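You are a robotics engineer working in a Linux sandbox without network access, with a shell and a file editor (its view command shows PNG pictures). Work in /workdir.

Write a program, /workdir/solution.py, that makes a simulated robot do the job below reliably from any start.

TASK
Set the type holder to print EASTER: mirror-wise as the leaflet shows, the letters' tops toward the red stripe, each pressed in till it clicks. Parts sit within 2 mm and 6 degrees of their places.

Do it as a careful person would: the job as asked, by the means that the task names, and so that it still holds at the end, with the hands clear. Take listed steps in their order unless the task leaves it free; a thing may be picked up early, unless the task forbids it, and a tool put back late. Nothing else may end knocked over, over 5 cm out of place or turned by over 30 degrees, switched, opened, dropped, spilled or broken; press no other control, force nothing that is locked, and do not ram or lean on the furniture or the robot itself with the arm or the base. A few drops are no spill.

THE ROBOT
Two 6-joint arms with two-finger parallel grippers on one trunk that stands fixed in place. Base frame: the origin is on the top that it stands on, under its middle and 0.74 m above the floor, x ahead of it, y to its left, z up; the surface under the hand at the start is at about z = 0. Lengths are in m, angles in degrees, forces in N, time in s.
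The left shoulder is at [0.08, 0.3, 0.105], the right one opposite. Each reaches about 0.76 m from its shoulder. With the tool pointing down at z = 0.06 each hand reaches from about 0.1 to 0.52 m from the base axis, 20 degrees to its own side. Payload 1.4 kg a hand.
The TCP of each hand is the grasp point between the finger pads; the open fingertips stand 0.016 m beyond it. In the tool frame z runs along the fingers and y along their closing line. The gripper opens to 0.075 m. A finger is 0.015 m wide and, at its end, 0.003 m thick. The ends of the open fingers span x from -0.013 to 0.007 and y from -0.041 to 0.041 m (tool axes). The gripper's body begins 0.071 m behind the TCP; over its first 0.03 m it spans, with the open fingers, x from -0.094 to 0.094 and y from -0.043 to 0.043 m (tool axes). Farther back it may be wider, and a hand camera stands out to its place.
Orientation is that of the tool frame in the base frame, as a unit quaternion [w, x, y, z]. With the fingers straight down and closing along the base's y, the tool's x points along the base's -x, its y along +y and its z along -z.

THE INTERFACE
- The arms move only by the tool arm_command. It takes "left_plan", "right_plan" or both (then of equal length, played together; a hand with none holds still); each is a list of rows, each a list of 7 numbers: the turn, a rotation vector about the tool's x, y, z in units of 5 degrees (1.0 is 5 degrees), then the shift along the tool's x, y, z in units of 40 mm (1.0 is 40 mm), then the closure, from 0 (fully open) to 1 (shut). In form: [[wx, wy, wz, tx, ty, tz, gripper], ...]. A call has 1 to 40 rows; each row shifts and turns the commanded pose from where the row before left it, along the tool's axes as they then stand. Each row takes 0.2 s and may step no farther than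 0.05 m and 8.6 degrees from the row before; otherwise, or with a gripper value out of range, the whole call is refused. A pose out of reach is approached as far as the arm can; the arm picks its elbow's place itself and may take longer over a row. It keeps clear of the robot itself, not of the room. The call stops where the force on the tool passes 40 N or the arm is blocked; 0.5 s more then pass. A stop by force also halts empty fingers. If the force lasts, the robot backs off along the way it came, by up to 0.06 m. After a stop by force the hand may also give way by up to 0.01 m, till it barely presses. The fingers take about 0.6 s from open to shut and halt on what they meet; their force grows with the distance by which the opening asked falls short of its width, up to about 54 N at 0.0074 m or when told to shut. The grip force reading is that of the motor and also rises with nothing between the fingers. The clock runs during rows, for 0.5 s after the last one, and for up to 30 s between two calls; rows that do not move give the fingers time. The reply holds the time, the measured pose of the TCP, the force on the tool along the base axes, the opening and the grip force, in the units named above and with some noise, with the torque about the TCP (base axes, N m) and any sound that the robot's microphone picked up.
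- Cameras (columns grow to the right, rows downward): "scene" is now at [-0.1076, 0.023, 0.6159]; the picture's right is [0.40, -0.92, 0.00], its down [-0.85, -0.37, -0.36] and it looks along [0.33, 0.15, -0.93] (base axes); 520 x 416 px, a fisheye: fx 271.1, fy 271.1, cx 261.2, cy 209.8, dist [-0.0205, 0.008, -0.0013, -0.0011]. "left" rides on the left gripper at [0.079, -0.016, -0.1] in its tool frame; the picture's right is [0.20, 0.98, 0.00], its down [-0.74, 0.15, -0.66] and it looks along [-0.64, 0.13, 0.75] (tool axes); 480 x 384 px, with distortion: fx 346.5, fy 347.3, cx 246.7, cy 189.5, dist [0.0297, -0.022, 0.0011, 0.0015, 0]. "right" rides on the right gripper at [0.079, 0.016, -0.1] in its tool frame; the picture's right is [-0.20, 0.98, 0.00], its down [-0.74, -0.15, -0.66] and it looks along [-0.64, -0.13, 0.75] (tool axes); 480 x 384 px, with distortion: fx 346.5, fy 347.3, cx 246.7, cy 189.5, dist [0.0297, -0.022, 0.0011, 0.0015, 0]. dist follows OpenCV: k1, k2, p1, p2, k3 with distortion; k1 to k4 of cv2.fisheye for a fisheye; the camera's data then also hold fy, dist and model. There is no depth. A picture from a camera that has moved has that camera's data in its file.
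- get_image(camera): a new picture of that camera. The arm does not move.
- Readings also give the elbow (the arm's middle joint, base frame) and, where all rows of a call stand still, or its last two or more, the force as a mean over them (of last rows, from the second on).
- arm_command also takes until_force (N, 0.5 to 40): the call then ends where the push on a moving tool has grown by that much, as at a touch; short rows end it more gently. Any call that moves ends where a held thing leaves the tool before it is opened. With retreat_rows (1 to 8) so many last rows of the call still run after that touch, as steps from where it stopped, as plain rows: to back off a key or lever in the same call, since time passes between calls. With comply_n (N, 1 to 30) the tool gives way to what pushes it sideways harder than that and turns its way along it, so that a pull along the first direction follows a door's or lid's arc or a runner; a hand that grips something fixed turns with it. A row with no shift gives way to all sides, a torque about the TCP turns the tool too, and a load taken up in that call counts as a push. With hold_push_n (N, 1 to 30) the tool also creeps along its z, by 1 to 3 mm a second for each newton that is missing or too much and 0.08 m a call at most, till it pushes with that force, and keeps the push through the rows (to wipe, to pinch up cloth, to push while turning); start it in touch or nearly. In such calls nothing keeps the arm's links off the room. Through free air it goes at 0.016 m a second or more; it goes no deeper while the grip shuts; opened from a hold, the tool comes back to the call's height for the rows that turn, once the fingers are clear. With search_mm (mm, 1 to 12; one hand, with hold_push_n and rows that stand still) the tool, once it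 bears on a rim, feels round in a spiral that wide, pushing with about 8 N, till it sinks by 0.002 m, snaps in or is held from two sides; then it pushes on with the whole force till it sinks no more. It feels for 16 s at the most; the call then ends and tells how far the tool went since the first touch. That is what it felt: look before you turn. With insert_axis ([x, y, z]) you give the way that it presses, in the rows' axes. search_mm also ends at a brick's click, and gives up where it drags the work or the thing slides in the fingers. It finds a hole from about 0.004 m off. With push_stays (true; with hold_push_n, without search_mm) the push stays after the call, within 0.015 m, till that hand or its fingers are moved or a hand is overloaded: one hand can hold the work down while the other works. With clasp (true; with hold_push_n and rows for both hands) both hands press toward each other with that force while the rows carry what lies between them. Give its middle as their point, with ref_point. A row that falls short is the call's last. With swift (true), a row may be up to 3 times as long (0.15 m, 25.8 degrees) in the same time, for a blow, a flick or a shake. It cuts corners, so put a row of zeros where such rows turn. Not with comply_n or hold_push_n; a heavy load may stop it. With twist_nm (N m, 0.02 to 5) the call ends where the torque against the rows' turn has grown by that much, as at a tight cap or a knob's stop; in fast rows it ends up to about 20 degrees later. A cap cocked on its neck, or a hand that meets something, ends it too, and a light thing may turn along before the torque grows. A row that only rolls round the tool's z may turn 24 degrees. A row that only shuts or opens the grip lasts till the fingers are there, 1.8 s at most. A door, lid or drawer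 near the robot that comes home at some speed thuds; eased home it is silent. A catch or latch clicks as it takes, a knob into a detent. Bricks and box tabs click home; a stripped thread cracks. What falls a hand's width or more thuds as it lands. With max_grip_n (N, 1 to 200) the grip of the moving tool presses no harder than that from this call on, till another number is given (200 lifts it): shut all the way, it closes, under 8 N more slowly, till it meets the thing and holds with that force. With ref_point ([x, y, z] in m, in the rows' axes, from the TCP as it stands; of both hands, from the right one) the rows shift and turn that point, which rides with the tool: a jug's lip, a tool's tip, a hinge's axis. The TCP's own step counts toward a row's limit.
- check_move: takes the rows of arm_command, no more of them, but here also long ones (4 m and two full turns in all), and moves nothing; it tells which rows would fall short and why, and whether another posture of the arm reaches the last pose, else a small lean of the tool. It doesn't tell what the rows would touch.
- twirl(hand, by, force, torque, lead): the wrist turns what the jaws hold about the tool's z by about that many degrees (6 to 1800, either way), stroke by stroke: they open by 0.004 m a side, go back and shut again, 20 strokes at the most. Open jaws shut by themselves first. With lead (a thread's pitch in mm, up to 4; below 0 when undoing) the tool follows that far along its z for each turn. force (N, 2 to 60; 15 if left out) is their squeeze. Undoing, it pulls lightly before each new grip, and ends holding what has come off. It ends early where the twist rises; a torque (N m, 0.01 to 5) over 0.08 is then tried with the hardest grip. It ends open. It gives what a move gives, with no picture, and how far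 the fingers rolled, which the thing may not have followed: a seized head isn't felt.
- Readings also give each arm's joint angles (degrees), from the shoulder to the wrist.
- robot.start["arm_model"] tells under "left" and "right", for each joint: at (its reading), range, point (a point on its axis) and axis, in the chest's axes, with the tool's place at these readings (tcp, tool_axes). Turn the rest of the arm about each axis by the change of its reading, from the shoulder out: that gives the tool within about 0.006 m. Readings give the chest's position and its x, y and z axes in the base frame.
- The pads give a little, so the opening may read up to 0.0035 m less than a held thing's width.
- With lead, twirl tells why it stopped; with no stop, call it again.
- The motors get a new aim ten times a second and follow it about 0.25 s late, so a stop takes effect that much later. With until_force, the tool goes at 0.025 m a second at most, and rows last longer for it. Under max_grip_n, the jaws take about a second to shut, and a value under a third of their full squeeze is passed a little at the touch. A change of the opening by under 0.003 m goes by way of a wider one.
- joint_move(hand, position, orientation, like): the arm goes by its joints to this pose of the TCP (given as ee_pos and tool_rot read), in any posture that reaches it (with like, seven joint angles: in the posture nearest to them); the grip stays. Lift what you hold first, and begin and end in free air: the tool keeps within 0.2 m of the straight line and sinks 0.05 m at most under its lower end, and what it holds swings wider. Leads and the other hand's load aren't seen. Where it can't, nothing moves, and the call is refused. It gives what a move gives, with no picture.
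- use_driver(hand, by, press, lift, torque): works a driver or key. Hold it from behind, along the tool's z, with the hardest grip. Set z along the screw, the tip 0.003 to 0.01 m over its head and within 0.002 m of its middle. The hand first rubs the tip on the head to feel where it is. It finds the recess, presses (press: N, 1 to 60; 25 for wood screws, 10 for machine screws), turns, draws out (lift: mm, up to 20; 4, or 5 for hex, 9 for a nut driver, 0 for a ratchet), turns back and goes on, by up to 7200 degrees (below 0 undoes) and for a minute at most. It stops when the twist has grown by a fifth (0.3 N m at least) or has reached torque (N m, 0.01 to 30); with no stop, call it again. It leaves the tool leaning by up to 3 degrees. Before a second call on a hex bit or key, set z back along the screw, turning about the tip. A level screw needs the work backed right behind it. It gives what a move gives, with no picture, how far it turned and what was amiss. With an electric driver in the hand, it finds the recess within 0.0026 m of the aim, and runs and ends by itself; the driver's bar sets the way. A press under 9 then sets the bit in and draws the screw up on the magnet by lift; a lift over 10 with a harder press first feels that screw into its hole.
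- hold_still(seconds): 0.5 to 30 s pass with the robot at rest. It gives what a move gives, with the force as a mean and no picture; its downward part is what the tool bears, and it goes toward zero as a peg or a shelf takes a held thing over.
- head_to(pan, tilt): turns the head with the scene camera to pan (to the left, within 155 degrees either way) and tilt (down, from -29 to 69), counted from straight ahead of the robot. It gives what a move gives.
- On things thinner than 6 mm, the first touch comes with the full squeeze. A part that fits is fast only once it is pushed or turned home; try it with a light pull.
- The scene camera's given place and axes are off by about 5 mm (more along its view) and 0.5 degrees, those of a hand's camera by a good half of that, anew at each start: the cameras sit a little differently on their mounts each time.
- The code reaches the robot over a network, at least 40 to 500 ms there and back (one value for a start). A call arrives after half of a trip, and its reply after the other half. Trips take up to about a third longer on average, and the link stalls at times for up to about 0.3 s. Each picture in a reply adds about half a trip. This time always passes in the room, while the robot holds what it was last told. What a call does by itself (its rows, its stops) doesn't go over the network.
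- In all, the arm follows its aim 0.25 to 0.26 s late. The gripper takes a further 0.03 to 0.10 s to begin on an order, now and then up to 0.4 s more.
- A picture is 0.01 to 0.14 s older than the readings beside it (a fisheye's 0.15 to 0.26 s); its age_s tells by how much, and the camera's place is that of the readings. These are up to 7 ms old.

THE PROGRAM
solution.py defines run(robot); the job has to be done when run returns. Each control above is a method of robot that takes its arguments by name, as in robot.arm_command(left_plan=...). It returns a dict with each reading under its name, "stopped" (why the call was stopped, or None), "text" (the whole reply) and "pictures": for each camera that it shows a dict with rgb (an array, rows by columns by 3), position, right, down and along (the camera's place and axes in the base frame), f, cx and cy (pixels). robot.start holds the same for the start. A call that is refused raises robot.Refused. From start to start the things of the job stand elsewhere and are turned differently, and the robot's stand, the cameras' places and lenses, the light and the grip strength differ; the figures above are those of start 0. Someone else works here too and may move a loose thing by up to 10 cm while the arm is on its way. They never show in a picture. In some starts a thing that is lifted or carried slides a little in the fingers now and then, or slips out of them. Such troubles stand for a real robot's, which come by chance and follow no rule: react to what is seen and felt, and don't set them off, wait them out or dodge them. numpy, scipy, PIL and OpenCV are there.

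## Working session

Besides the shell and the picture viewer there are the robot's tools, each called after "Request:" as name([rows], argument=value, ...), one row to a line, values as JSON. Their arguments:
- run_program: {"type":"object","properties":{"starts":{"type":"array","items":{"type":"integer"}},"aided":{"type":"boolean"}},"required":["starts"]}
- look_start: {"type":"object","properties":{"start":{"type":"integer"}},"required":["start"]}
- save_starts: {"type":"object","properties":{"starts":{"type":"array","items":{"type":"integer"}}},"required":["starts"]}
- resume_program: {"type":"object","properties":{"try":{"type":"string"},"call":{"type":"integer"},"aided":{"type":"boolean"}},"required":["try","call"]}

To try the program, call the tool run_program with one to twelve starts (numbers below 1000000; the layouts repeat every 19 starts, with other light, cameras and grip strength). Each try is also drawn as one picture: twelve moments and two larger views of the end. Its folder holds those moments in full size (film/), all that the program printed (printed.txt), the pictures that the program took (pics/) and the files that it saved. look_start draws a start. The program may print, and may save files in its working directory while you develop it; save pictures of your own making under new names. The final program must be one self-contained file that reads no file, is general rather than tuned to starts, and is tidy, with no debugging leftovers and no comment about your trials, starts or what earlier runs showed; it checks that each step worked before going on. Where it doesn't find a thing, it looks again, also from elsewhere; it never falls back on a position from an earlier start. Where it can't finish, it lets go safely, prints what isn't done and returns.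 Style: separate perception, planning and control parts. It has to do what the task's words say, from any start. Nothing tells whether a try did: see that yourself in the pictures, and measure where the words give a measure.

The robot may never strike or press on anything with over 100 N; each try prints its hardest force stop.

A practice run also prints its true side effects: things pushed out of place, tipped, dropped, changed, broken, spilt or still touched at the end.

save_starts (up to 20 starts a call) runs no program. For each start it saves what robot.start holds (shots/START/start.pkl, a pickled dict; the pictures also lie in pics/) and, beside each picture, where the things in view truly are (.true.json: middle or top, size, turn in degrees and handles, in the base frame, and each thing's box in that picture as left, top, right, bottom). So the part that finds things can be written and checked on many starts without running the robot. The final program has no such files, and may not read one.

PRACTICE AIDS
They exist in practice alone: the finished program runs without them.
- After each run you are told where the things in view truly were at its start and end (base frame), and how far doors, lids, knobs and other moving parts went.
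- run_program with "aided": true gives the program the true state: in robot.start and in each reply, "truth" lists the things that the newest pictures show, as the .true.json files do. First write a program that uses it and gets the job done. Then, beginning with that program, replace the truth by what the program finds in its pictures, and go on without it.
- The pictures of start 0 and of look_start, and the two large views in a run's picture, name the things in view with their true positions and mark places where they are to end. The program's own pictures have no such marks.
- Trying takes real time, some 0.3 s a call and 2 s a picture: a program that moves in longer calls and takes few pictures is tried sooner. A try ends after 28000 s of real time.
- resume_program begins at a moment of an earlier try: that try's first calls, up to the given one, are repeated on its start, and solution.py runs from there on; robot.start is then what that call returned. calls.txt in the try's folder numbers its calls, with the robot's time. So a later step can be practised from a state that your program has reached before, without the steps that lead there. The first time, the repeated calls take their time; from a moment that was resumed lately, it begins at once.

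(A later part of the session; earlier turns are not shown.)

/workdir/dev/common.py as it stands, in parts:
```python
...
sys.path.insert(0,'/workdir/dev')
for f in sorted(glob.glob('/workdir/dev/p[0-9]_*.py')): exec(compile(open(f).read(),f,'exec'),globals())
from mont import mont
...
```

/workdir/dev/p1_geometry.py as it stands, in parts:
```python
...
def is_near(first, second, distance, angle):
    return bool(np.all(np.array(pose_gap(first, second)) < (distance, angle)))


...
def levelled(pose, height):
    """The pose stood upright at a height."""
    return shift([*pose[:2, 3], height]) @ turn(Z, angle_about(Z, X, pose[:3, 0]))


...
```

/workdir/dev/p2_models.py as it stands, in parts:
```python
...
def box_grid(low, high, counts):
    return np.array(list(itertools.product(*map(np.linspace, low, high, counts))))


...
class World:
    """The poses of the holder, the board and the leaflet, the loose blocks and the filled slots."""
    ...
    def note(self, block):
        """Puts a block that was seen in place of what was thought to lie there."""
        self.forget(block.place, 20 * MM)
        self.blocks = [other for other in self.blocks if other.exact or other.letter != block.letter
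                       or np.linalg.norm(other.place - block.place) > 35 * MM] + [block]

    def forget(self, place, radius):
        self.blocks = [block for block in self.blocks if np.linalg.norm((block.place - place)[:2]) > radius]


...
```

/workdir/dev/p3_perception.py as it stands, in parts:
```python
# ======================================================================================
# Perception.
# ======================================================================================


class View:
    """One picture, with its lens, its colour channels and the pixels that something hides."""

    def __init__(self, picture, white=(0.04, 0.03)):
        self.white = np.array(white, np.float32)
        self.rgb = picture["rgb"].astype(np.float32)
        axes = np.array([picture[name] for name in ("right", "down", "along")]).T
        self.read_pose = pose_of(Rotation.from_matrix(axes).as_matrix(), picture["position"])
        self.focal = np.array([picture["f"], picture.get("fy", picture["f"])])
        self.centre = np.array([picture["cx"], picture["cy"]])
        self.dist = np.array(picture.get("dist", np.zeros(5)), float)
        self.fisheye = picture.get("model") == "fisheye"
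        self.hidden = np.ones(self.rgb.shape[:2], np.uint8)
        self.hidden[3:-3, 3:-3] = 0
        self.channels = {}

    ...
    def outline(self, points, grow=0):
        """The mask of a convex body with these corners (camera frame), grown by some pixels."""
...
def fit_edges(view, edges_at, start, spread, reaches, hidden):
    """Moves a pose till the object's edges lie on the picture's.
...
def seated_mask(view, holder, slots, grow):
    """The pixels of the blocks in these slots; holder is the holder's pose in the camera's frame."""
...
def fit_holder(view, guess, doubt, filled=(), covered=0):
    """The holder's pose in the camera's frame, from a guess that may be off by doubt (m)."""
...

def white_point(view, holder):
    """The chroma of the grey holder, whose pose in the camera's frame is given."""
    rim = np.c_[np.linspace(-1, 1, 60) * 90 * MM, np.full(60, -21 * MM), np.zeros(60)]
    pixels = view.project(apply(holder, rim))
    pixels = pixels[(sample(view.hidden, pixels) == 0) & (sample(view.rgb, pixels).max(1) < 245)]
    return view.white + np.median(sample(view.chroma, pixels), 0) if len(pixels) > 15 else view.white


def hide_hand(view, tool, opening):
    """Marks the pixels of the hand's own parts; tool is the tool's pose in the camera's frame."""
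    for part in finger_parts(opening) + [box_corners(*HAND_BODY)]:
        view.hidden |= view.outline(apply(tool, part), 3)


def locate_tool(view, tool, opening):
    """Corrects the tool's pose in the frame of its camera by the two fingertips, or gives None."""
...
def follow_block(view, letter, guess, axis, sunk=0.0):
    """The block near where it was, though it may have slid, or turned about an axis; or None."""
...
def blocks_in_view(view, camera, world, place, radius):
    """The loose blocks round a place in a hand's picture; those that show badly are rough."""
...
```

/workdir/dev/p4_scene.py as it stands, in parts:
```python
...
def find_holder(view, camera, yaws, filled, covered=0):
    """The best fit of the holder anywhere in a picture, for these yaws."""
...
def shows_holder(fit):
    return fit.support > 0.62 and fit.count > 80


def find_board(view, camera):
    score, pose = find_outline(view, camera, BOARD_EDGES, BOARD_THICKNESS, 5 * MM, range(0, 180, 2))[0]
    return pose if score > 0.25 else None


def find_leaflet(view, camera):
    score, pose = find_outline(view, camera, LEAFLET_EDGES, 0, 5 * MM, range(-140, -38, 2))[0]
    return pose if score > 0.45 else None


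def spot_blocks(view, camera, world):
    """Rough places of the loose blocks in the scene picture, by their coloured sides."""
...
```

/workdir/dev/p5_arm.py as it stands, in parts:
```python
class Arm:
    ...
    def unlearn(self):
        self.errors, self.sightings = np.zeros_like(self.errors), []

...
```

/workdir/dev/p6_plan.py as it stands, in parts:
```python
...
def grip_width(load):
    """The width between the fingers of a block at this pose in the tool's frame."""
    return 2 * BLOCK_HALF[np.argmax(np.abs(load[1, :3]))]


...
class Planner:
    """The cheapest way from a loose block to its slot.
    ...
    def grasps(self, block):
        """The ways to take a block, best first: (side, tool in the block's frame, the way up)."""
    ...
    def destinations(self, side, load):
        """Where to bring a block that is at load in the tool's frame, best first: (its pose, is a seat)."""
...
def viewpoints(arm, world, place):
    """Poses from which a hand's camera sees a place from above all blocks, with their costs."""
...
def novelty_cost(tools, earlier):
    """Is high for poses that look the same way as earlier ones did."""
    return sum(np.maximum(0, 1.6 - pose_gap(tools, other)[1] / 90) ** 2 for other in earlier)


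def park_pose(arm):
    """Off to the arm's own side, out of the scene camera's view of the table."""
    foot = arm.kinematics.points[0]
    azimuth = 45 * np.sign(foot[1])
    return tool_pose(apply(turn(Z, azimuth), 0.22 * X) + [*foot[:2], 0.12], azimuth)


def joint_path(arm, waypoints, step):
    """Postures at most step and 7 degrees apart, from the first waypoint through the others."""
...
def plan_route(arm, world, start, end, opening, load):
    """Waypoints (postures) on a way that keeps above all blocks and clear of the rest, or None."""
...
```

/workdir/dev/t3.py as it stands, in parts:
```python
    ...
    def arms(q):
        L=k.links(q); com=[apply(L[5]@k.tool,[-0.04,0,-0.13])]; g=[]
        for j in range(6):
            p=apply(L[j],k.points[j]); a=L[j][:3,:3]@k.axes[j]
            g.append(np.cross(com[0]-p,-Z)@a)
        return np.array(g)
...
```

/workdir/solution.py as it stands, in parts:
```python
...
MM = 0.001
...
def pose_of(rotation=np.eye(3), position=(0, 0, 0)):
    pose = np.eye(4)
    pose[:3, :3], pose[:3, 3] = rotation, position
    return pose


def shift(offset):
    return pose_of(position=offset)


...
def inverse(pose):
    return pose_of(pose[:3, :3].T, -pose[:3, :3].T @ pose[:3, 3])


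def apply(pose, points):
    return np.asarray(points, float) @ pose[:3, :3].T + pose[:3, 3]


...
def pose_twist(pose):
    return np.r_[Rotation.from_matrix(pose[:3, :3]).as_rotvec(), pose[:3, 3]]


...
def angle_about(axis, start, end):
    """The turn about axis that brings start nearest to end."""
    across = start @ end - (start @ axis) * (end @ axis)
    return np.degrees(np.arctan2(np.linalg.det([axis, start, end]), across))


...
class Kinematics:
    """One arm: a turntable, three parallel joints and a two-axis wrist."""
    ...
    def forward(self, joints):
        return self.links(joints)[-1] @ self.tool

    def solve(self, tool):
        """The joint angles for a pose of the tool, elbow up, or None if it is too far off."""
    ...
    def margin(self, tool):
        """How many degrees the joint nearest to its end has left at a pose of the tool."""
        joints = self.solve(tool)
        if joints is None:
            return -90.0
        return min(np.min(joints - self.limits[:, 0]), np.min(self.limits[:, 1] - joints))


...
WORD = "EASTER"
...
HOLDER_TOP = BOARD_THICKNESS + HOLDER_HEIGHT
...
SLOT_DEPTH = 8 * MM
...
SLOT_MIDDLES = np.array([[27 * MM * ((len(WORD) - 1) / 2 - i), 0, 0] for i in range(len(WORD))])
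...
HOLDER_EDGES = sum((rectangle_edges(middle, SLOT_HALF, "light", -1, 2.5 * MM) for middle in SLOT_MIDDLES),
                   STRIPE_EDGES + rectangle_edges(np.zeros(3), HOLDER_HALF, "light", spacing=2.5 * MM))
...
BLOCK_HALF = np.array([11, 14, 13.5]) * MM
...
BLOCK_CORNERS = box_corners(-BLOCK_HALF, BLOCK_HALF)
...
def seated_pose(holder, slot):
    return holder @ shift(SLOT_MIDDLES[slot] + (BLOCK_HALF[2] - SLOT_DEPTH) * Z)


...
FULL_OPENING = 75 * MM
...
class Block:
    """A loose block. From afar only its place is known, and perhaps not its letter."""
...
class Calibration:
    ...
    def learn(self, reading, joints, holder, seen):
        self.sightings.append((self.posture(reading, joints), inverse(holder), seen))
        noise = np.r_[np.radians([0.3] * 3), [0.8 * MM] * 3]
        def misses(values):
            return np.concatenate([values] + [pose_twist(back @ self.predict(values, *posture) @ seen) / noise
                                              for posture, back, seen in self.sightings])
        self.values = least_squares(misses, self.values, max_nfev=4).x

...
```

```bash
cd /workdir; cat > dev/p7_control.py <<'EOF'
# ======================================================================================
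# Control.
# ======================================================================================

ROW_UNITS = np.r_[np.radians([5] * 3), [40 * MM] * 3]
MOST_ROWS = 40


class Setback(Exception):
    """A step did not work out. The job goes on from a fresh look at the table."""


class Hand:
    """Moves one arm by true poses and looks through its camera."""

    def __init__(self, robot, side):
        self.robot, self.side, self.reply = robot, side, robot.start
        chest = pose_of(np.array(robot.start["chest axes"]).T, robot.start["chest position"])
        self.arm = Arm(Kinematics(robot.start["arm_model"][side], chest),
                       inverse(self.reading) @ View(robot.start["pictures"][side]).read_pose)
        self.closure = 0.0
        self.white = USUAL_WHITE
        self.tool_sightings = []
        self.calibrated = False
        self.clicked = False
        self.load = None  # the block that it holds, with its pose in the camera's frame
        self.view_of(robot.start["pictures"][side])

    @property
    def reading(self):
        w, x, y, z = self.reply[self.side + "_tool_rot"]
        return pose_of(Rotation.from_quat([x, y, z, w]).as_matrix(), self.reply[self.side + "_ee_pos"])

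    @property
    def opening(self):
        return self.reply[self.side + "_finger_gap"]

    @property
    def joints(self):
        return self.arm.kinematics.solve(self.reading)

    @property
    def camera(self):
        return self.arm.camera(self.joints)

    @property
    def tool(self):
        return self.arm.tool(self.joints)

    @property
    def load_in_tool(self):
        return self.load and inverse(self.arm.tool_in_camera) @ self.load.pose

    def view_of(self, picture):
        """The first pictures with open fingers also tell where the tool is from the camera."""
        view = View(picture, self.white)
        if len(self.tool_sightings) < 5 and self.opening > FULL_OPENING - 3 * MM:
            tool = locate_tool(view, inverse(self.arm.mount), self.opening)
            if tool is not None:
                self.tool_sightings.append(tool[:3, 3])
                self.arm.tool_in_camera = pose_of(tool[:3, :3], np.median(self.tool_sightings, 0))
        hide_hand(view, self.arm.tool_in_camera, self.opening + 2 * MM)
        return view

    def look(self):
        return self.view_of(self.robot.get_image(camera=self.side)["pictures"][self.side])

    def command(self, rows, **options):
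        """Plays rows and tells why they were stopped, if they were."""
        self.reply = self.robot.arm_command(**{self.side + "_plan": rows}, **options)
        self.clicked |= any(sound in str(self.reply.get("heard")) for sound in ("snap", "click"))
        return self.reply["stopped"]

    def rows(self, postures):
        tools = self.arm.kinematics.forward(postures)
        return [[*map(float, twist), self.closure] for twist in pose_twist(inverse(tools[:-1]) @ tools[1:]) / ROW_UNITS]

    def still(self, count):
        return [[0.0] * 6 + [self.closure]] * count

    def move(self, tool, step=10 * MM, **options):
        """A short straight move. Tells why it was stopped, if it was."""
        goal = self.arm.joints(tool)
        if self.arm.kinematics.margin(goal) < -4:
            raise Setback("a place is out of reach")
        return self.command(self.rows(joint_path(self.arm, [self.joints, goal], step))[:MOST_ROWS - 1] + self.still(1),
                            **options)

    def lift(self, up=Z):
        """Straight up to where the hand waits, or as far toward that as the arm reaches."""
        tools = shift(np.linspace(HOVER, 0, 5)[:, None] * up) @ self.tool
        return self.move(tools[np.argmax(self.arm.margin(tools) > -2)])

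    def travel(self, world, tool, opening=None, onward=None):
        """Goes round all obstacles to a pose, if there is a way there and on to the pose onward."""
        goals = self.arm.joints(np.array([tool, tool if onward is None else onward]))
        if self.arm.kinematics.margin(goals).min() < 0:
            return False
        route = plan_route(self.arm, world, self.joints, goals[0], max(self.opening, opening or 0), self.load_in_tool)
        if route is None:
            return False
        start, out, into, end = route
        path = joint_path(self.arm, [start, out, out, into, into, end], 32 * MM)
        samples = path[np.linspace(0, len(path) - 1, min(len(path), MOST_ROWS)).astype(int)]
        verdict = self.robot.check_move(**{self.side + "_plan": self.rows(np.r_[samples, goals[1:]])})
        if verdict.get(self.side + " hand would fall short"):
            return False
        rows = self.rows(path)
        if opening is not None:
            self.closure = float(1 - opening / FULL_OPENING)
            rows[len(joint_path(self.arm, [start, out], 32 * MM)):] = self.rows(path)[len(joint_path(self.arm, [start, out], 32 * MM)):]
        rows += self.still(2)
        for first in range(0, len(rows), MOST_ROWS):
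            stopped = self.command(rows[first:first + MOST_ROWS])
            if stopped:
                raise Setback(stopped)
        if not is_near(self.tool, tool, 5 * MM, 3):
            self.move(tool)
        return True

    def grip(self, opening):
        self.closure = float(1 - opening / FULL_OPENING)
        self.command(self.still(2))

    def holds(self, width):
        return width - 4.5 * MM < self.opening < width + 2.5 * MM

    def press(self, down, force, **options):
        """Presses along a direction of the base frame."""
        axis = [float(part) for part in down @ self.tool[:3, :3]]
        return self.command(self.still(10), hold_push_n=force, insert_axis=axis, **options)


class Job:
    """Sets the word, letter by letter."""

    TRIES_PER_LETTER = 12
    RIM_HEIGHT = SLOT_DEPTH + 4 * MM  # of a block over its seat, for the last look
    SEARCH_PLACES = box_grid([0.13, -0.45, 0.015], [0.43, 0.45, 0.015], (3, 7, 1))

    def __init__(self, robot):
        self.robot = robot
        self.hands = {side: Hand(robot, side) for side in ("right", "left")}
        self.arms = {side: hand.arm for side, hand in self.hands.items()}
        self.hand = self.hands["right"]  # the one at work; the other is parked
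        self.world = World()
        self.white = USUAL_WHITE
        self.pan = None
        self.unclicked = set()

    # ---- Looking ----

    def park(self, hand):
        pose = park_pose(hand.arm)
        if not is_near(hand.tool, pose, 25 * MM, 15) and not hand.travel(self.world, pose, None if hand.load else FULL_OPENING):
            raise Setback("the " + hand.side + " arm finds no way aside")

    def use(self, side):
        """Sets a hand to work, with the other one out of its way."""
        if side != self.hand.side:
            self.park(self.hand)
            self.hand = self.hands[side]
        if not self.hand.calibrated:
            self.calibrate(self.hand)
        return self.hand

    def scene_view(self, pan):
        if pan != self.pan:
            self.robot.head_to(pan=pan, tilt=60)
            self.robot.hold_still(seconds=0.5)
            self.pan = pan
        return View(self.robot.get_image(camera="scene")["pictures"]["scene"], self.white)

    def survey(self):
        """Parks the arms and finds all things anew in the scene picture."""
        world = self.world
        for hand in (self.hand, *self.hands.values()):
            self.park(hand)
        for pan, spread in ((0, 10), (0, 180), (-25, 180), (25, 180)):
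            if world.holder is None and spread < 180:
                continue
            view = self.scene_view(pan)
            yaw = 0 if world.holder is None else angle_about(Z, X, world.holder[:3, 0])
            fit = find_holder(view, view.read_pose, yaw + np.arange(-spread, spread + 1, 5), world.filled)
            if shows_holder(fit):
                world.holder = levelled(view.read_pose @ fit.pose, HOLDER_TOP)
                self.white = white_point(view, fit.pose)
                break
        if world.holder is None:
            raise Setback("the type holder is not to be seen")
        view = self.scene_view(self.pan)
        world.board, world.leaflet = find_board(view, view.read_pose), find_leaflet(view, view.read_pose)
        world.blocks = spot_blocks(view, view.read_pose, world)

    def go_to_see(self, place, sides, earlier=()):
        """Brings one of these hands to where it sees a place, and from elsewhere than earlier."""
        options = []
        for side in sides:
            tools, costs = viewpoints(self.arms[side], self.world, place)
            costs = costs + novelty_cost(tools, earlier) + 0.4 * (side != self.hand.side) + 0.3 * (side == "left")
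            costs += np.abs(self.arms[side].joints(tools) - self.hands[side].joints).max(-1, initial=0) / 500
            options += [(cost, side, tool) for cost, tool in zip(costs, tools)]
        for _, side, tool in sorted(options, key=lambda option: option[0])[:40:3]:
            hand = self.use(side) if len(sides) > 1 else self.hands[side]
            if hand.travel(self.world, tool, FULL_OPENING):
                return hand
        return None

    def calibrate(self, hand):
        """Shows a hand the holder from several sides, so that it learns where it truly is."""
        arm, holder, earlier = hand.arm, self.world.holder, []
        arm.unlearn()
        for along in (0, 30, -30, 0, 50, -50, 0):
            if not self.go_to_see(apply(holder, along * MM * X), [hand.side], earlier):
                continue
            earlier.append(hand.tool)
            view = hand.look()
            fit = fit_holder(view, inverse(hand.camera) @ holder, (9 if arm.sightings else 18) * MM, self.world.filled)
            if shows_holder(fit):
                if arm.learn(hand.joints, holder, fit.pose) > 2.5:
                    break
                hand.white = white_point(view, fit.pose)
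                if len(arm.sightings) == 4:
                    hand.calibrated = True
                    return
            elif len(earlier) > len(arm.sightings) + 1:
                break
        arm.unlearn()
        raise Setback("the " + hand.side + " hand does not see the holder where it was")

    def inspect(self, place, letter, patience):
        """The block of this letter near a place, seen from so many sides that its letter shows."""
        earlier, best = [], None
        while len(earlier) < (3 if best else patience):
            hand = self.go_to_see(place, list(self.hands), earlier)
            if not hand:
                break
            earlier.append(hand.tool)
            seen = [block for block in blocks_in_view(hand.look(), hand.camera, self.world, place, 0.12) if block.quality > 1.5]
            for block in seen:
                self.world.note(block)
            mine = [block for block in seen if block.letter == letter]
            if mine:
                block = min(mine, key=lambda block: np.linalg.norm(block.place - place))
                if not best or block.quality > best.quality or np.linalg.norm(block.place - best.place) > 15 * MM:
                    best, place = block, block.place
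                if best.read and best.quality > 1.95:
                    break
        if best:
            self.world.note(best)
        return best

    def find(self, letter, near):
        """A loose block of this letter: where the scene picture has one, else anywhere on the table."""
        def by_nearness(places):
            return sorted(places, key=lambda place: np.linalg.norm(place - near))

        for again in (False, True):
            if again:
                self.survey()
            for place in by_nearness(block.place for block in self.world.blocks if block.letter == letter):
                block = (again or np.linalg.norm(place - near) < 0.45) and self.inspect(place, letter, 1 + again)
                if block:
                    return block
        for place in by_nearness(self.SEARCH_PLACES):
            block = self.inspect(place, letter, 1)
            if block:
                return block
        raise Setback("no " + letter + " is to be seen")

    def track_block(self, hand, block):
        """Measures anew the block that the hand is about to take."""
        camera = hand.camera
        seen = follow_block(hand.look(), block.letter, inverse(camera) @ block.pose, Z @ camera[:3, :3])
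        if not seen or not is_near(camera @ seen.pose, block.pose, 14 * MM, 10):
            raise Setback("the " + block.letter + " is not where it was")
        block.pose = camera @ seen.pose

    def track_load(self, hand, view, sunk=0.0):
        """Measures how the block sits in the fingers; tells whether it could."""
        if not hand.holds(grip_width(hand.load_in_tool)) and hand.opening < 2 * BLOCK_HALF.min() - 4.5 * MM:
            letter, hand.load = hand.load.letter, None
            raise Setback("the " + letter + " slipped out of the fingers")
        seen = follow_block(view, hand.load.letter, hand.load.pose, hand.arm.tool_in_camera[:3, 1], sunk)
        if seen:
            hand.load.pose = seen.pose
            hand.load.read |= seen.read
        return bool(seen)

    def sight_holder(self, hand, view):
        """The holder's pose as this hand sees it now."""
        covered = view.outline(apply(hand.load.pose, BLOCK_CORNERS), 4) if hand.load else 0
        fit = fit_holder(view, inverse(hand.camera) @ self.world.holder, 6 * MM, self.world.filled, covered)
        if not shows_holder(fit) or is_off_by_a_slot(view, fit, self.world.filled, covered):
            raise Setback("the holder is not where it was")
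        self.world.holder = levelled(hand.camera @ fit.pose, HOLDER_TOP)
        return hand.camera @ fit.pose

    # ---- Handling ----

    def pick(self, block, slot):
        for side, grasp, up in Planner(self.world, self.arms, block.letter, slot, block.place, block).grasps(block)[:8]:
            hand, width = self.use(side), grip_width(inverse(grasp))
            if hand.travel(self.world, shift(HOVER * up) @ block.pose @ grasp, width + GRIP_SLACK, block.pose @ grasp):
                break
        else:
            raise Setback("no hand can take the " + block.letter)
        for height, tolerance in ((HOVER, 5 * MM), (0, 3 * MM)):
            for _ in range(3):
                if not is_near(hand.tool, shift(height * up) @ block.pose @ grasp, tolerance, 3):
                    if hand.move(shift(height * up) @ block.pose @ grasp, until_force=12):
                        raise Setback("the fingers met something on their way to the " + block.letter)
                self.track_block(hand, block)
                if is_near(hand.tool, shift(height * up) @ block.pose @ grasp, tolerance, 3):
                    break
        hand.grip(0)
        if not hand.holds(width):
            hand.grip(width + GRIP_SLACK)
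            raise Setback("the fingers did not close on the " + block.letter)
        self.world.blocks.remove(block)
        hand.load = Block(block.letter, inverse(hand.camera) @ block.pose, True, block.read)
        hand.lift(up)

    def deliver(self, slot):
        """Takes the block in the hand to its slot, or to where it is best taken anew."""
        hand = self.hand
        sure = self.track_load(hand, hand.look()) and hand.load.read
        load = hand.load_in_tool
        options = Planner(self.world, self.arms, hand.load.letter, slot, hand.tool[:3, 3]).destinations(hand.side, load)
        for pose, is_seat in [option for option in options if sure or not option[1]][:10]:
            if hand.travel(self.world, shift(HOVER * Z) @ pose @ inverse(load), onward=pose @ inverse(load)):
                return self.insert(hand, slot, pose) if is_seat else self.put_down(hand, pose)
        raise Setback("the " + hand.load.letter + " can't be brought anywhere")

    def let_go(self, hand):
        letter, pose = hand.load.letter, hand.camera @ hand.load.pose
        hand.grip(min(hand.opening + GRIP_SLACK, FULL_OPENING))
        hand.load = None
        self.world.note(Block(letter, levelled(pose, pose[2, 3])))
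        hand.lift()

    def put_down(self, hand, pose):
        view = hand.look()
        self.track_load(hand, view)
        view.hidden |= view.outline(apply(hand.load.pose, BLOCK_CORNERS), 6)
        if blocks_in_view(view, hand.camera, self.world, pose[:3, 3], 35 * MM):
            raise Setback("a block lies where the " + hand.load.letter + " was to be put")
        tool = pose @ inverse(hand.load_in_tool)
        if hand.move(shift(7 * MM * Z) @ tool, until_force=12):
            self.check_grip(hand)
            if (hand.tool - tool)[2, 3] > 9 * MM:
                raise Setback("something is in the way of the " + hand.load.letter)
        else:
            hand.move(shift(-5 * MM * Z) @ tool, 1.5 * MM, until_force=4)
        self.let_go(hand)

    def check_grip(self, hand):
        if hand.load and hand.opening < 2 * BLOCK_HALF.min() - 4.5 * MM:
            letter, hand.load = hand.load.letter, None
            raise Setback("the " + letter + " slipped out of the fingers")

    def align(self, hand, in_holder, height, tolerance):
        """Brings the held block to a height over its seat. Gives the seat as the hand sees it."""
        for tries_left in (3, 2, 1, 0):
            view = hand.look()
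            if not self.track_load(hand, view):
                raise Setback("the " + hand.load.letter + " does not show well in the fingers")
            seat = self.sight_holder(hand, view) @ in_holder
            miss = pose_twist(inverse(seat @ shift(height * Z)) @ hand.camera @ hand.load.pose)
            if np.all(np.abs(miss) < tolerance * np.r_[np.radians([1.5, 1.5, 0.8]), MM, MM, 3 * MM]) or not tries_left:
                return seat
            if hand.move(seat @ shift(height * Z) @ inverse(hand.load_in_tool)):
                raise Setback("the " + hand.load.letter + " met something over its slot")

    def insert(self, hand, slot, seat):
        letter, in_holder = hand.load.letter, inverse(self.world.holder) @ seat
        seat = self.align(hand, in_holder, HOVER, 3)
        hand.clicked = False
        for _ in range(3):
            hand.move(seat @ shift(self.RIM_HEIGHT * Z) @ inverse(hand.load_in_tool))
            seat = self.align(hand, in_holder, self.RIM_HEIGHT, 1.2)
            hand.press(-seat[:3, 2], 12, search_mm=4)
            if not hand.clicked:
                self.track_load(hand, hand.look(), SLOT_DEPTH)
            if hand.clicked or (inverse(seat) @ hand.camera @ hand.load.pose)[2, 3] < 0.6 * SLOT_DEPTH:
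                break
        else:
            raise Setback("the " + letter + " does not find its slot")
        for force in (12, 18, 26):
            if not hand.clicked:
                hand.press(-seat[:3, 2], force)
        clicked = hand.clicked
        self.let_go(hand)
        self.world.forget(seat[:3, 3], 15 * MM)
        self.world.filled.add(slot)
        if not clicked:
            self.unclicked.add(slot)

    # ---- The whole job ----

    def set_letter(self, slot):
        letter, stale = WORD[slot], True
        near = None
        for _ in range(self.TRIES_PER_LETTER):
            try:
                if stale:
                    self.survey()
                    stale = False
                self.use(self.hand.side)
                if not self.hand.load:
                    block = self.find(letter, seated_pose(self.world.holder, slot)[:3, 3] if near is None else near)
                    self.pick(block, slot)
                self.deliver(slot)
                near = self.hand.tool[:3, 3]
                if slot in self.world.filled:
                    return
            except (Setback, self.robot.Refused) as problem:
                print(f"Setback with the {letter}: {problem}")
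                stale = True

    def run(self):
        for slot in range(len(WORD)):
            self.set_letter(slot)
        self.park(self.hand)
        print("filled", self.world.filled, "unclicked", self.unclicked)


def run(robot):
    Job(robot).run()
EOF
python3 - <<'EOF'
s=open('/workdir/dev/p3_perception.py').read()
s=s.replace('''class View:
''','''USUAL_WHITE = (0.04, 0.03)


class View:
''').replace("white=(0.04, 0.03)","white=USUAL_WHITE").replace('''# ======================================================================================


USUAL''','''# ======================================================================================

USUAL''')
s=s.replace('''def white_point''','''def is_off_by_a_slot(view, fit, filled, covered):
    """Whether the picture suits the holder better one slot along, as all slots look alike."""
    hidden = view.hidden | covered | seated_mask(view, fit.pose, filled, 2)
    pitch = SLOT_MIDDLES[0] - SLOT_MIDDLES[1]
    rivals = [fit_edges(view, lambda _: HOLDER_EDGES, fit.pose @ shift(way * pitch), np.repeat([0.3, 0.5 * MM], 3), (1.5,), hidden)
              for way in (1, -1)]
    return any(rival.count > fit.count + 8 and rival.support > fit.support for rival in rivals)


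def white_point''')
open('/workdir/dev/p3_perception.py','w').write(s)
EOF
cat > dev/dbg.py <<'EOF'

# ---- debug wrappers ----
import pickle,time,traceback
np.set_printoptions(precision=1, suppress=True, linewidth=220)
def dbg(*a):
    with open('dbg.txt','a') as f: print(*a,file=f)
def tw(T): return pose_twist(T)*[57.3,57.3,57.3,1e3,1e3,1e3]
def desc(T): return '(%.0f,%.0f,%.0f y%d p%d)'%(*(T[:3,3]*1e3),round(angle_about(Z,Y,T[:3,1])),round(angle_about(T[:3,1],-Z,T[:3,2])))
LOG=[]; CALLS=[0]; JOB=[]
def wrapf(owner,name,after):
    f=owner[name] if isinstance(owner,dict) else getattr(owner,name)
    def g(*a,**k):
        r=f(*a,**k); after(r,*a,**k); return r
    if isinstance(owner,dict): owner[name]=g
    else: setattr(owner,name,g)
def before(owner,name,fn):
    f=getattr(owner,name)
    def g(*a,**k):
        fn(*a,**k); return f(*a,**k)
    setattr(owner,name,g)
def _cmd(r,h,rows,**o):
    x=h.reply; extra=[l for l in x['text'].split('\n') if not l.startswith(('left_','right_','time','chest','head','left joints','right joints','stopped'))]
    dbg('    #%d %.0fs'%(CALLS[0],x['time_s']),h.side[0],len(rows),{k:v for k,v in o.items() if k!='insert_axis'} or '',desc(h.tool),'F',x[h.side+'_contact_force'],'gap %.1f'%(h.opening*1e3),(r or '')[:110],*extra)
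wrapf(Hand,'command',_cmd)
wrapf(Hand,'travel',lambda r,h,w,T,*a,**k: dbg('   travel',h.side,desc(T),r,*([tw(inverse(T)@h.tool)] if r else [])))
def _look(r,h):
    import copy
    LOG.append(dict(n=CALLS[0],side=h.side,pic=LASTPIC[0],camera=h.camera,tool=h.arm.tool_in_camera,opening=h.opening,white=h.white,load=copy.deepcopy(h.load and vars(h.load)),world=copy.deepcopy({**vars(JOB[0].world),'blocks':[vars(b) for b in JOB[0].world.blocks]})))
LASTPIC=[None]
wrapf(Hand,'look',_look)
wrapf(Arm,'learn',lambda r,a,j,H,seen: dbg('   learn %.2f'%r))
wrapf(globals(),'shows_holder',lambda r,f: dbg('   #%d holder %.2f %d'%(CALLS[0],f.support,f.count),r))
wrapf(globals(),'follow_block',lambda r,v,l,g,*a: dbg('   #%d follow'%CALLS[0],l,r and ('%.2f'%r.quality,r.read),*([tw(inverse(g)@r.pose)] if r else [])))
wrapf(globals(),'blocks_in_view',lambda r,*a: dbg('   #%d seen'%CALLS[0],*['%s%s%.2f%s'%(b.letter,'+' if b.read else '?',b.quality,tw(b.pose)) for b in r]))
wrapf(Job,'survey',lambda r,j: dbg('  survey',tw(j.world.holder)[2:5],j.world.board is not None,j.world.leaflet is not None,*['%s(%.0f,%.0f)'%(b.letter,*b.place[:2]*1e3) for b in j.world.blocks]))
wrapf(Job,'align',lambda r,j,h,ih,height,tol: dbg('   aligned',tw(inverse(r)@h.camera@h.load.pose),'load',tw(h.load_in_tool)[3:]))
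for n in ('pick','deliver','insert','put_down','find','calibrate'): before(Job,n,lambda j,*a,n=n: dbg(' ',n.upper(),*[x if isinstance(x,(int,str)) else getattr(x,'letter','') for x in a]))
class Spy:
    def __init__(s,r): s.r=r; s.start=r.start; s.Refused=r.Refused
    def __getattr__(s,n):
        f=getattr(s.r,n)
        def g(**k):
            CALLS[0]+=1; x=f(**k)
            if n=='get_image':
                LASTPIC[0]=x['pictures'][k['camera']]
                if k['camera']=='scene': LOG.append(dict(n=CALLS[0],side='scene',pic=LASTPIC[0],filled=set(JOB[0].world.filled)))
                if 'truth' in x: LOG.append(dict(n=CALLS[0],side='truth',truth=x['truth']))
            if n=='check_move' and any('short' in key and v for key,v in x.items()): dbg('   check:',x['text'][:500].replace('\n',' | '))
            return x
        return g
_print=print
def print(*a,**k):
    if 'file' in k: return _print(*a,**k)
    _print(*a); dbg('PRINT',*a)
def run(robot):
    t=time.process_time()
    try:
        JOB.append(Job(Spy(robot))); JOB[0].run()
    except Exception: dbg(traceback.format_exc()); raise
    finally:
        dbg('cpu',time.process_time()-t); pickle.dump((robot.start,LOG),open('log.pkl','wb'))
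EOF
cat > dev/build.sh <<'EOF'
cd /workdir; python3 - "$@" <<'PY'
import sys,glob
parts=[open(f).read().strip('\n') for f in sorted(glob.glob('dev/p[0-9]_*.py'))]+[open('dev/'+a+'.py').read() for a in sys.argv[1:]]
s='\n\n\n'.join(parts).replace('"""\n\n\nimport','"""\n\nimport')+'\n'
compile(s,'solution.py','exec'); open('solution.py','w').write(s)
PY
EOF
sh dev/build.sh dbg
```

```text
(no output)
```

Request:
run_program(starts=[0], aided=true)

```text
start 0: the program ran to its end; ended at 814 s after 432 calls; force stops 1, the hardest at 40 N; side effects: none; picture: runs/009_start0/film.png
truly, at the start (base frame, m): letter e block middle [0.199, 0.233, 0.02], turned -18.0 degrees; letter a block middle [0.19, 0.088, 0.02], turned -138.0 degrees; letter s block middle [0.185, -0.109, 0.02], turned -142.0 degrees; letter t block middle [0.376, -0.135, 0.02], turned 75.0 degrees; letter e block middle [0.084, 0.041, 0.014], turned -96.0 degrees; letter r block middle [0.29, 0.152, 0.02], turned -53.0 degrees; letter y block middle [0.34, -0.235, 0.02], turned -90.0 degrees; letter p block middle [0.245, -0.17, 0.02], turned -90.0 degrees; letter stamp leaflet middle [0.557, 0.078, 0.133], turned -93.0 degrees; glue bottle middle [0.63, -0.5, 0.088], turned -110.0 degrees; project board middle [0.29, -0.02, 0.003], turned -90.0 degrees; type holder middle [0.265, -0.02, 0.017], turned -90.0 degrees; masking tape middle [0.52, -0.58, 0.013], turned 110.0 degrees; egg-shaped soap middle [0.22, 0.64, 0.009], turned -170.0 degrees
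truly, at the end (base frame, m): letter e block middle [0.265, 0.02, 0.034], turned -89.0 degrees; letter a block middle [0.266, -0.061, 0.037], turned -86.0 degrees; letter s block middle [0.265, -0.034, 0.034], turned -90.0 degrees; letter t block middle [0.265, -0.007, 0.036], turned -88.0 degrees; letter e block middle [0.265, -0.088, 0.034], turned -90.0 degrees; letter r block middle [0.265, 0.047, 0.034], turned -90.0 degrees; letter y block middle [0.34, -0.236, 0.02], turned -90.0 degrees; letter p block middle [0.245, -0.171, 0.02], turned -90.0 degrees; masking tape middle [0.52, -0.58, 0.013], turned 110.0 degrees; glue bottle middle [0.63, -0.5, 0.088], turned -110.0 degrees
Setback with the E: the E does not find its slot
Setback with the E: the E does not show well in the fingers
Setback with the E: the E does not show well in the fingers
Setback with the E: the E does not show well in the fingers
Setback with the T: a place is out of reach
Setback with the T: a place is out of reach
Setback with the E: the holder is not where it was
Setback with the E: the holder is not where it was
Setback with the E: the holder is not where it was
Setback with the E: the holder is not where it was
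Setback with the E: the holder is not where it was
Setback with the E: the holder is not where it was
Setback with the E: the holder is not where it was
filled {0, 1, 2, 3, 4, 5} unclicked {1, 3}
```

```bash
cd /workdir; grep -v "travel" runs/009_start0/dbg.txt | cut -c1-210 | head -150
```

```text
    #2 4s r 15  (215,-455,118 y-45 p0) F [0.1, 0.7, 1.2] gap 75.1 
    #4 8s l 15  (216,455,119 y45 p0) F [-0.2, 0.8, -0.2] gap 75.0 
   #7 holder 0.90 542 True
  survey [-89.8 264.9 -14.5] True True Y(336,-228) R(683,-549) A(187,92) R(633,-501) R(286,155) T(372,-129) P(241,-166) S(480,-545) E(198,232) S(184,-97) E(77,47)
  CALIBRATE 
    #10 20s r 23  (274,-33,88 y-45 p0) F [-0.2, 1.0, -0.9] gap 75.1 
   #11 holder 0.97 404 True
   learn 0.55
    #13 26s r 26  (272,-23,86 y90 p0) F [0.0, -1.7, 0.1] gap 75.1 
   #14 holder 0.87 440 True
   learn 0.46
    #16 31s r 17  (245,24,83 y165 p0) F [0.5, 0.5, 0.0] gap 75.1 
   #17 holder 0.85 292 True
   learn 0.48
    #19 38s r 26  (274,-12,85 y31 p-15) F [-0.1, 0.8, -0.1] gap 75.1 
   #20 holder 0.98 507 True
   learn 0.62
  FIND E 
    #22 42s r 15  (82,62,87 y90 p0) F [-0.4, -0.7, 0.2] gap 75.1 
   #23 seen E+2.09[ -0.4   2.  -95.   81.6  44.9  15.3] A+2.19[  -1.3   -0.5 -138.3  187.9   91.3   22.6]
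  PICK E 0
    #25 51s r 29  (80,42,63 y-5 p2) F [-0.8, -0.1, 1.0] gap 36.0 
   #26 follow E ('1.28', np.True_) [ 2.2  0.5 -0.2  0.4  0.9 -0.9]
    #27 53s r 5 {'until_force': 12} (83,47,31 y-5 p0) F [0.3, -0.1, -0.3] gap 36.0 
   #28 follow E ('1.19', np.True_) [ 0.  -2.7 -0.9  0.6 -0.9  0.5]
    #29 55s r 2 {'until_force': 12} (81,44,29 y-6 p-1) F [-0.1, 0.8, 0.7] gap 36.0 
   #30 follow E ('1.13', np.True_) [-0.1 -2.2 -0.7  0.8  0.2 -0.1]
    #31 56s r 2  (81,44,30 y-6 p-1) F [-0.6, 0.9, 0.1] gap 20.9 
    #32 58s r 5  (81,43,58 y-6 p-1) F [0.6, 0.7, -0.7] gap 20.9 
  DELIVER 0
   #33 follow E None
    #35 62s r 11  (101,41,65 y-29 p0) F [-0.4, -0.1, 0.1] gap 20.9 
  PUT_DOWN  
   #36 follow E ('1.02', np.False_) [-0.3  3.3  0.3 -0.8 -0.   0.3]
   #36 seen
    #37 65s r 4 {'until_force': 12} (101,40,36 y-30 p-1) F [-0.8, -0.5, 0.5] gap 20.9 
    #38 67s r 10 {'until_force': 4} (100,40,30 y-30 p-1) F [1.4, 0.1, 0.0] gap 20.9 stopped in row 9 (right hand): the force on the tool changed by as much as was asked; the commanded pose now l
    #39 68s r 2  (99,40,29 y-30 p0) F [-0.1, -0.2, 0.1] gap 34.8 
    #40 70s r 5  (101,41,58 y-30 p-1) F [0.4, 1.9, 0.3] gap 34.8 
  FIND E 
    #42 72s r 7  (110,31,86 y-30 p0) F [0.3, 0.5, 0.1] gap 74.6 
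   #43 seen E+2.13[   1.3    0.3 -119.9  101.4   40.5   14.2] A+2.25[  -1.5    0.7 -137.9  188.4   92.    21.8]
  PICK E 0
    #45 76s r 7  (102,40,65 y-30 p0) F [-0.4, -0.6, 0.7] gap 36.2 
   #46 follow E ('1.39', np.True_) [-0.1 -0.5  0.3  0.8 -0.9 -0.2]
    #47 79s r 5 {'until_force': 12} (100,39,30 y-30 p0) F [-0.3, -0.3, 1.0] gap 36.2 
   #48 follow E ('1.27', np.True_) [ 0.1 -1.4 -0.7  0.9 -0.6  0.8]
    #49 80s r 2  (101,39,29 y-30 p0) F [0.5, 0.6, -0.3] gap 21.1 
    #50 82s r 5  (100,38,57 y-30 p-1) F [-0.4, -0.7, -0.7] gap 21.1 
  DELIVER 0
   #51 follow E ('1.03', np.False_) [-0.1  0.9  0.5  0.3  0.6 -0.1]
    #53 87s r 14  (268,-81,83 y0 p0) F [-0.3, -0.1, -0.1] gap 21.1 
  INSERT  0 
   #54 follow E ('0.90', np.False_) [ 0.4 -0.2  0.1  0.   0.1  0.1]
   #54 holder 0.99 364 True
   aligned [ 0.7  0.6  0.3 -1.5  1.5 35.3] load [ 1.3 -0.3 14.7]
    #55 89s r 4  (265,-82,60 y0 p0) F [0.3, -0.2, -0.5] gap 21.1 
   #56 follow E ('0.92', np.False_) [ 0.1  0.2  0.1 -0.  -0.1  0.2]
   #56 holder 0.99 303 True
   aligned [-0.   0.1 -0.1  0.  -1.  13.1] load [ 1.3 -0.2 14.6]
    #57 107s r 10 {'hold_push_n': 12, 'search_mm': 4} (265,-82,54 y0 p1) F [-0.3, -0.8, 9.0] gap 21.1  the right tool went since the first touch: [-0.0003, 0.0, -0.0002]
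   #58 follow E ('0.98', np.False_) [-1.7  0.9 -0.  -0.4 -1.3  1.2]
    #59 108s r 2  (264,-82,55 y0 p0) F [0.5, 0.5, 7.4] gap 21.1 
   #60 follow E ('0.96', np.False_) [ 1.3 -1.  -0.   0.5  1.4 -1.4]
   #60 holder 0.97 282 True
    #61 110s r 2  (265,-81,55 y0 p0) F [-1.1, -1.4, 3.1] gap 21.1 
   #62 follow E ('0.94', np.False_) [ 0.1  0.1  0.  -0.   0.1 -0. ]
   #62 holder 0.98 284 True
    #63 111s r 2  (268,-83,55 y1 p-1) F [0.1, 0.4, 0.1] gap 21.1 
   #64 follow E ('0.94', np.False_) [ 0.1  0.1  0.1 -0.  -0.   0.1]
   #64 holder 1.00 291 True
    #65 113s r 2  (270,-82,57 y0 p-1) F [0.2, -1.1, -0.1] gap 21.1 
   #66 follow E ('0.92', np.False_) [-0.3  0.1 -0.1  0.   0.  -0.1]
   #66 holder 0.99 309 True
   aligned [ 0.4  0.   0.  -0.1  3.6  9.9] load [ 1.2 -0.3 14.8]
    #67 131s r 10 {'hold_push_n': 12, 'search_mm': 4} (269,-81,55 y0 p-2) F [-0.8, -2.0, 9.1] gap 21.1  the right tool went since the first touch: [-0.0004, -0.0006, -0.0002]
   #68 follow E ('0.98', np.False_) [ 0.7 -0.2  0.3  0.   0.2 -0. ]
    #69 132s r 2  (270,-81,55 y0 p0) F [-0.3, -0.2, 5.9] gap 21.1 
   #70 follow E ('0.94', np.False_) [-0.3 -0.  -0.2 -0.  -0.2  0.2]
   #70 holder 0.97 302 True
    #71 134s r 2  (268,-81,55 y0 p0) F [0.4, -0.3, 4.0] gap 21.1 
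   #72 follow E ('0.95', np.False_) [-0.2  0.  -0.  -0.  -0.  -0. ]
   #72 holder 0.99 304 True
    #73 135s r 2  (262,-83,55 y0 p1) F [0.7, 0.8, 2.3] gap 21.1 
   #74 follow E ('0.96', np.False_) [ 0.1 -0.6 -0.3  0.1  0.   0. ]
   #74 holder 0.99 282 True
    #75 137s r 2  (260,-84,56 y1 p2) F [-0.2, -0.3, 0.5] gap 21.1 
   #76 follow E ('0.94', np.False_) [ 0.   0.3  0.2 -0.1 -0.1  0.1]
   #76 holder 0.99 282 True
   aligned [-1.2 -0.5  0.5  0.9 -6.2  8.8] load [ 1.3 -0.3 14.6]
    #77 155s r 10 {'hold_push_n': 12, 'search_mm': 4} (260,-84,54 y0 p2) F [1.2, -0.4, 9.9] gap 21.1  the right tool went since the first touch: [-0.0002, -0.0001, -0.0001]
   #78 follow E ('0.94', np.False_) [-1.6 -0.2 -0.1 -0.2 -1.4  1.4]
PRINT Setback with the E: the E does not find its slot
    #80 161s r 22  (221,-456,116 y-44 p-1) F [0.5, -0.8, -0.8] gap 21.1 
    #81 162s r 2  (216,-455,120 y-45 p0) F [0.2, 0.2, 0.5] gap 21.1 
   #82 holder 0.90 542 True
  survey [-90.1 265.  -14.1] True True E(256,-516) Y(336,-228) A(187,92) R(633,-499) T(372,-127) R(286,155) P(241,-166) S(480,-545) R(683,-547) E(198,232) S(184,-97)
  DELIVER 0
   #84 follow E ('1.14', np.True_) [ 1.   0.1 -0.2  0.1  0.9 -0.8]
    #86 170s r 21  (266,-83,83 y0 p-1) F [0.3, 1.2, 0.0] gap 21.1 
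  INSERT  0 
   #87 follow E None
PRINT Setback with the E: the E does not show well in the fingers
    #89 175s r 21  (217,-454,118 y-45 p0) F [0.5, -0.2, 0.1] gap 21.1 
   #90 holder 0.90 543 True
  survey [-90.1 265.  -14.1] True True E(256,-513) Y(336,-228) A(189,90) R(633,-499) T(372,-127) R(286,155) R(683,-547) P(241,-166) S(475,-557) E(198,232) S(184,-97)
  DELIVER 0
   #92 follow E ('1.13', np.True_) [-0.1  0.1  0.  -0.   0.  -0. ]
    #94 183s r 21  (264,-82,85 y1 p-1) F [-1.0, 0.1, -0.3] gap 21.1 
    #95 184s r 2  (266,-82,78 y0 p0) F [-0.3, -0.2, 0.0] gap 21.1 
  INSERT  0 
   #96 follow E None
PRINT Setback with the E: the E does not show well in the fingers
    #98 190s r 21  (216,-454,119 y-45 p0) F [1.1, -0.2, -0.2] gap 21.1 
   #99 holder 0.90 543 True
  survey [-90.1 265.  -14.1] True True E(256,-516) R(683,-549) Y(336,-228) A(189,90) R(633,-501) T(372,-127) P(241,-166) R(286,153) E(198,232) S(488,-532) S(184,-97)
  DELIVER 0
   #101 follow E ('1.13', np.True_) [ 0.   0.1  0.  -0.   0.  -0. ]
    #103 198s r 21  (265,-83,83 y0 p-1) F [0.3, 1.3, 0.0] gap 21.1 
  INSERT  0 
   #104 follow E None
PRINT Setback with the E: the E does not show well in the fingers
    #106 203s r 21  (217,-455,120 y-45 p0) F [0.3, 0.2, -0.8] gap 21.1 
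   #107 holder 0.90 542 True
  survey [-90.1 265.  -14.1] True True E(256,-516) Y(336,-228) R(683,-549) A(187,92) R(633,-499) R(286,155) T(372,-127) P(241,-166) S(483,-542) E(198,232) S(184,-97)
  DELIVER 0
   #109 follow E ('1.14', np.True_) [-0.1 -0.1 -0.1  0.  -0.1  0. ]
    #111 212s r 21  (265,-83,80 y0 p-1) F [-0.2, -0.4, 0.5] gap 21.1 
  INSERT  0 
   #112 follow E ('0.91', np.False_) [ 0.5  0.  -0.   0.1  0.7 -0.7]
   #112 holder 0.99 357 True
   aligned [ 0.8  0.3 -0.2  1.1 -0.8 32.5] load [ 1.3 -0.3 14.7]
    #113 213s r 4  (266,-82,58 y0 p0) F [-0.9, -0.1, 0.4] gap 21.1 
   #114 follow E ('0.96', np.False_) [-0.1  0.5  0.3 -0.1  0.  -0. ]
   #114 holder 0.99 301 True
   aligned [-0.1  0.4  0.2 -0.3  0.2 10.8] load [ 1.3 -0.3 14.7]
    #115 217s r 10 {'hold_push_n': 12, 'search_mm': 4} (266,-82,48 y1 p-1) F [-0.6, 0.6, -1.0] gap 21.1 stopped in row 10 (right hand): it sank and bears again, or is held from two sides; the commanded pose is 
    #116 218s r 2  (266,-82,48 y0 p-1) F [-0.4, 0.4, 0.4] gap 34.9 
    #117 220s r 5  (266,-83,77 y0 p0) F [-0.9, -0.6, -0.2] gap 34.9 
    #119 225s r 21  (215,-456,121 y-45 p0) F [0.2, -1.0, 1.0] gap 74.8 
   #120 holder 0.90 452 True
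  survey [-90.2 264.8 -14.4] True True Y(336,-228) R(683,-549) A(187,92) R(633,-501) T(372,-127) S(478,-547) P(241,-163) R(286,153) E(198,232) S(184,-97)
  FIND A 
    #123 234s r 30  (199,79,85 y-29 p0) F [-0.8, -1.1, -0.5] gap 74.8 
   #124 seen A+2.08[  -1.8    0.4 -138.2  187.5   93.9   22. ]
  PICK A 1
    #126 241s r 17  (190,94,68 y41 p1) F [-0.5, -1.1, -0.7] gap 41.5 
   #127 follow A ('1.32', np.True_) [-0.4  0.8  0.9  1.5 -0.6  0.5]
    #128 243s r 4 {'until_force': 12} (188,94,38 y43 p0) F [0.5, 0.1, 0.0] gap 41.5 
   #129 follow A ('1.24', np.True_) [ 0.2  0.1 -0.4  0.2 -0.1  0.1]
```

```bash
cd /workdir; grep -v "travel" runs/009_start0/dbg.txt | cut -c1-250 | tail -n +151 | grep -E "INSERT|aligned|hold_push|PRINT|holder.*False|stopped|check|cpu|CALIB|learn" | sed 's/the commanded pose.*measured one//; s/stopped in row [0-9]* (\(right\|left\) hand)//' | cut -c1-230
```

```text
  INSERT  1 
   aligned [-0.1  1.4 -0.4 -2.2  0.1 30.5] load [ 1.2 -0.2 15.9]
   aligned [ 0.9  2.7  0.1 -0.9 -2.1 10.6] load [-3.1 -0.6 19.6]
    #145 276s r 10 {'hold_push_n': 12, 'search_mm': 4} (263,-56,57 y92 p5) F [1.3, 2.3, 9.4] gap 27.2  the right tool went since the first touch: [-0.0006, -0.0006, 0.0002]
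    #147 279s r 10 {'hold_push_n': 12} (263,-56,56 y91 p5) F [0.2, 2.2, 12.7] gap 27.2 
    #148 282s r 10 {'hold_push_n': 18} (263,-56,56 y91 p5) F [-0.6, 2.8, 17.5] gap 27.2 
    #149 285s r 10 {'hold_push_n': 26} (262,-57,55 y91 p5) F [0.4, 2.6, 25.0] gap 27.2 
  INSERT  2 
   aligned [ 0.2 -0.9 -0.4  0.4 -1.3 33.8] load [ 0.3 -0.2 16.8]
   aligned [ 0.1 -1.5  0.2  0.9  1.2  9.6] load [-0.2 -0.3 17.4]
    #174 325s r 10 {'hold_push_n': 12, 'search_mm': 4} (265,-28,51 y91 p-1) F [-0.5, 0.6, 0.2] gap 26.7 : it sank and bears again, or is held from two sides; the commanded pose is now  the right tool went since the first
    #176 328s r 10 {'hold_push_n': 12} (264,-28,50 y91 p-1) F [0.5, 1.4, 10.7] gap 26.7  heard: snap
    #199 366s r 10 {'until_force': 4} (338,-79,35 y105 p1) F [-0.5, -0.1, 0.0] gap 26.8 : the force on the tool changed by as much as was asked; the commanded pose now l
  INSERT  3 
   aligned [ 0.7 -0.2 -0.9 -1.4  1.3 35.3] load [ 0.9 -0.4 16.9]
   aligned [ 1.1 -0.7 -0.4 -0.3 -2.2 12.1] load [-2.7 -0.9 19.7]
    #224 418s r 10 {'hold_push_n': 12, 'search_mm': 4} (262,-0,58 y90 p7) F [0.3, 0.7, 9.6] gap 26.8  the right tool went since the first touch: [0.0011, 0.0008, -0.002]
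PRINT Setback with the T: a place is out of reach
  INSERT  3 
   aligned [ 0.8  0.  -0.8 -0.7  1.5 36. ] load [ 1.1 -0.4 16.6]
   aligned [-0.2 -0.5  0.3 -0.9 -0.7 10.7] load [-3.  -0.9 19.9]
    #245 463s r 10 {'hold_push_n': 12, 'search_mm': 4} (263,-2,57 y91 p6) F [-1.1, 1.1, 7.6] gap 26.9  the right tool went since the first touch: [-0.0005, -0.0003, 0.0002]
PRINT Setback with the T: a place is out of reach
  INSERT  3 
   aligned [ 0.4  0.5 -0.7 -0.1  0.6 34.3] load [ 1.1 -0.4 16.6]
   aligned [-0.8  8.7  0.4 -2.1 -1.4  8.2] load [-4.8 -1.  20.5]
    #266 507s r 10 {'hold_push_n': 12, 'search_mm': 4} (266,-3,58 y90 p2) F [-1.3, 1.8, 10.6] gap 26.9  the right tool went since the first touch: [0.003, 0.0006, -0.0012]
    #268 510s r 10 {'hold_push_n': 12} (266,-4,57 y90 p2) F [-1.0, 2.7, 11.8] gap 26.9 
    #269 512s r 10 {'hold_push_n': 18} (266,-4,57 y90 p2) F [-1.5, 2.4, 16.3] gap 26.9 
    #270 515s r 10 {'hold_push_n': 26} (266,-5,56 y90 p1) F [-1.5, 2.9, 24.8] gap 26.9 
    #271 516s r 2  (266,-6,45 y90 p1) F [0.7, 0.3, 0.8] gap 41.4 : the force on the tool passed its limit at 40 N (the readings are from after the stops so far: 1, the hardest at 40 N
  CALIBRATE 
   learn 0.35
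   learn 1.43
   learn 1.31
   learn 1.69
    #307 589s l 9 {'until_force': 4} (219,120,35 y-105 p0) F [-0.4, 0.3, 0.5] gap 21.0 : the force on the tool changed by as much as was asked; the commanded pose now li stops so far: 1, the hardest at 40 N
  INSERT  4 
   #329 holder 0.67 68 False
PRINT Setback with the E: the holder is not where it was
  INSERT  4 
   #337 holder 0.70 77 False
PRINT Setback with the E: the holder is not where it was
  INSERT  4 
   #345 holder 0.67 66 False
PRINT Setback with the E: the holder is not where it was
  INSERT  4 
   #353 holder 0.61 66 False
PRINT Setback with the E: the holder is not where it was
  INSERT  4 
   #361 holder 0.69 66 False
PRINT Setback with the E: the holder is not where it was
  INSERT  4 
   #369 holder 0.65 74 False
PRINT Setback with the E: the holder is not where it was
  INSERT  4 
   aligned [ 0.9  0.1 -1.2  2.3  2.3 33.1] load [ 0.5 -0.4 12.2]
   #381 holder 0.77 79 False
PRINT Setback with the E: the holder is not where it was
  INSERT  4 
   aligned [ 0.5 -0.9 -0.7 -1.7  2.4 31.1] load [ 0.5 -0.4 12. ]
   aligned [ 0.   1.6  0.  -4.1 -0.3 10.2] load [-0.9 -0.4 12.1]
    #400 755s r 10 {'hold_push_n': 12, 'search_mm': 4} (264,26,48 y91 p0) F [0.9, -0.2, -1.9] gap 26.8 : it sank and bears again, or is held from two sides; the commanded pose is now  the right tool went since the first 
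  INSERT  5 
   aligned [ 0.2 -0.2  0.3 -0.3 -0.  28.5] load [-2.2  0.3 15.5]
   aligned [ 0.2 -0.4  0.4  0.9  0.9 14.7] load [-2.7  0.3 16. ]
    #428 805s l 10 {'hold_push_n': 12, 'search_mm': 4} (263,59,46 y-90 p-14) F [-0.8, -0.6, -0.3] gap 27.0 : it sank and bears again, or is held from two sides; the commanded pose is now t the left tool went since the fir
PRINT filled {0, 1, 2, 3, 4, 5} unclicked {1, 3}
cpu 91.62626468500001
```

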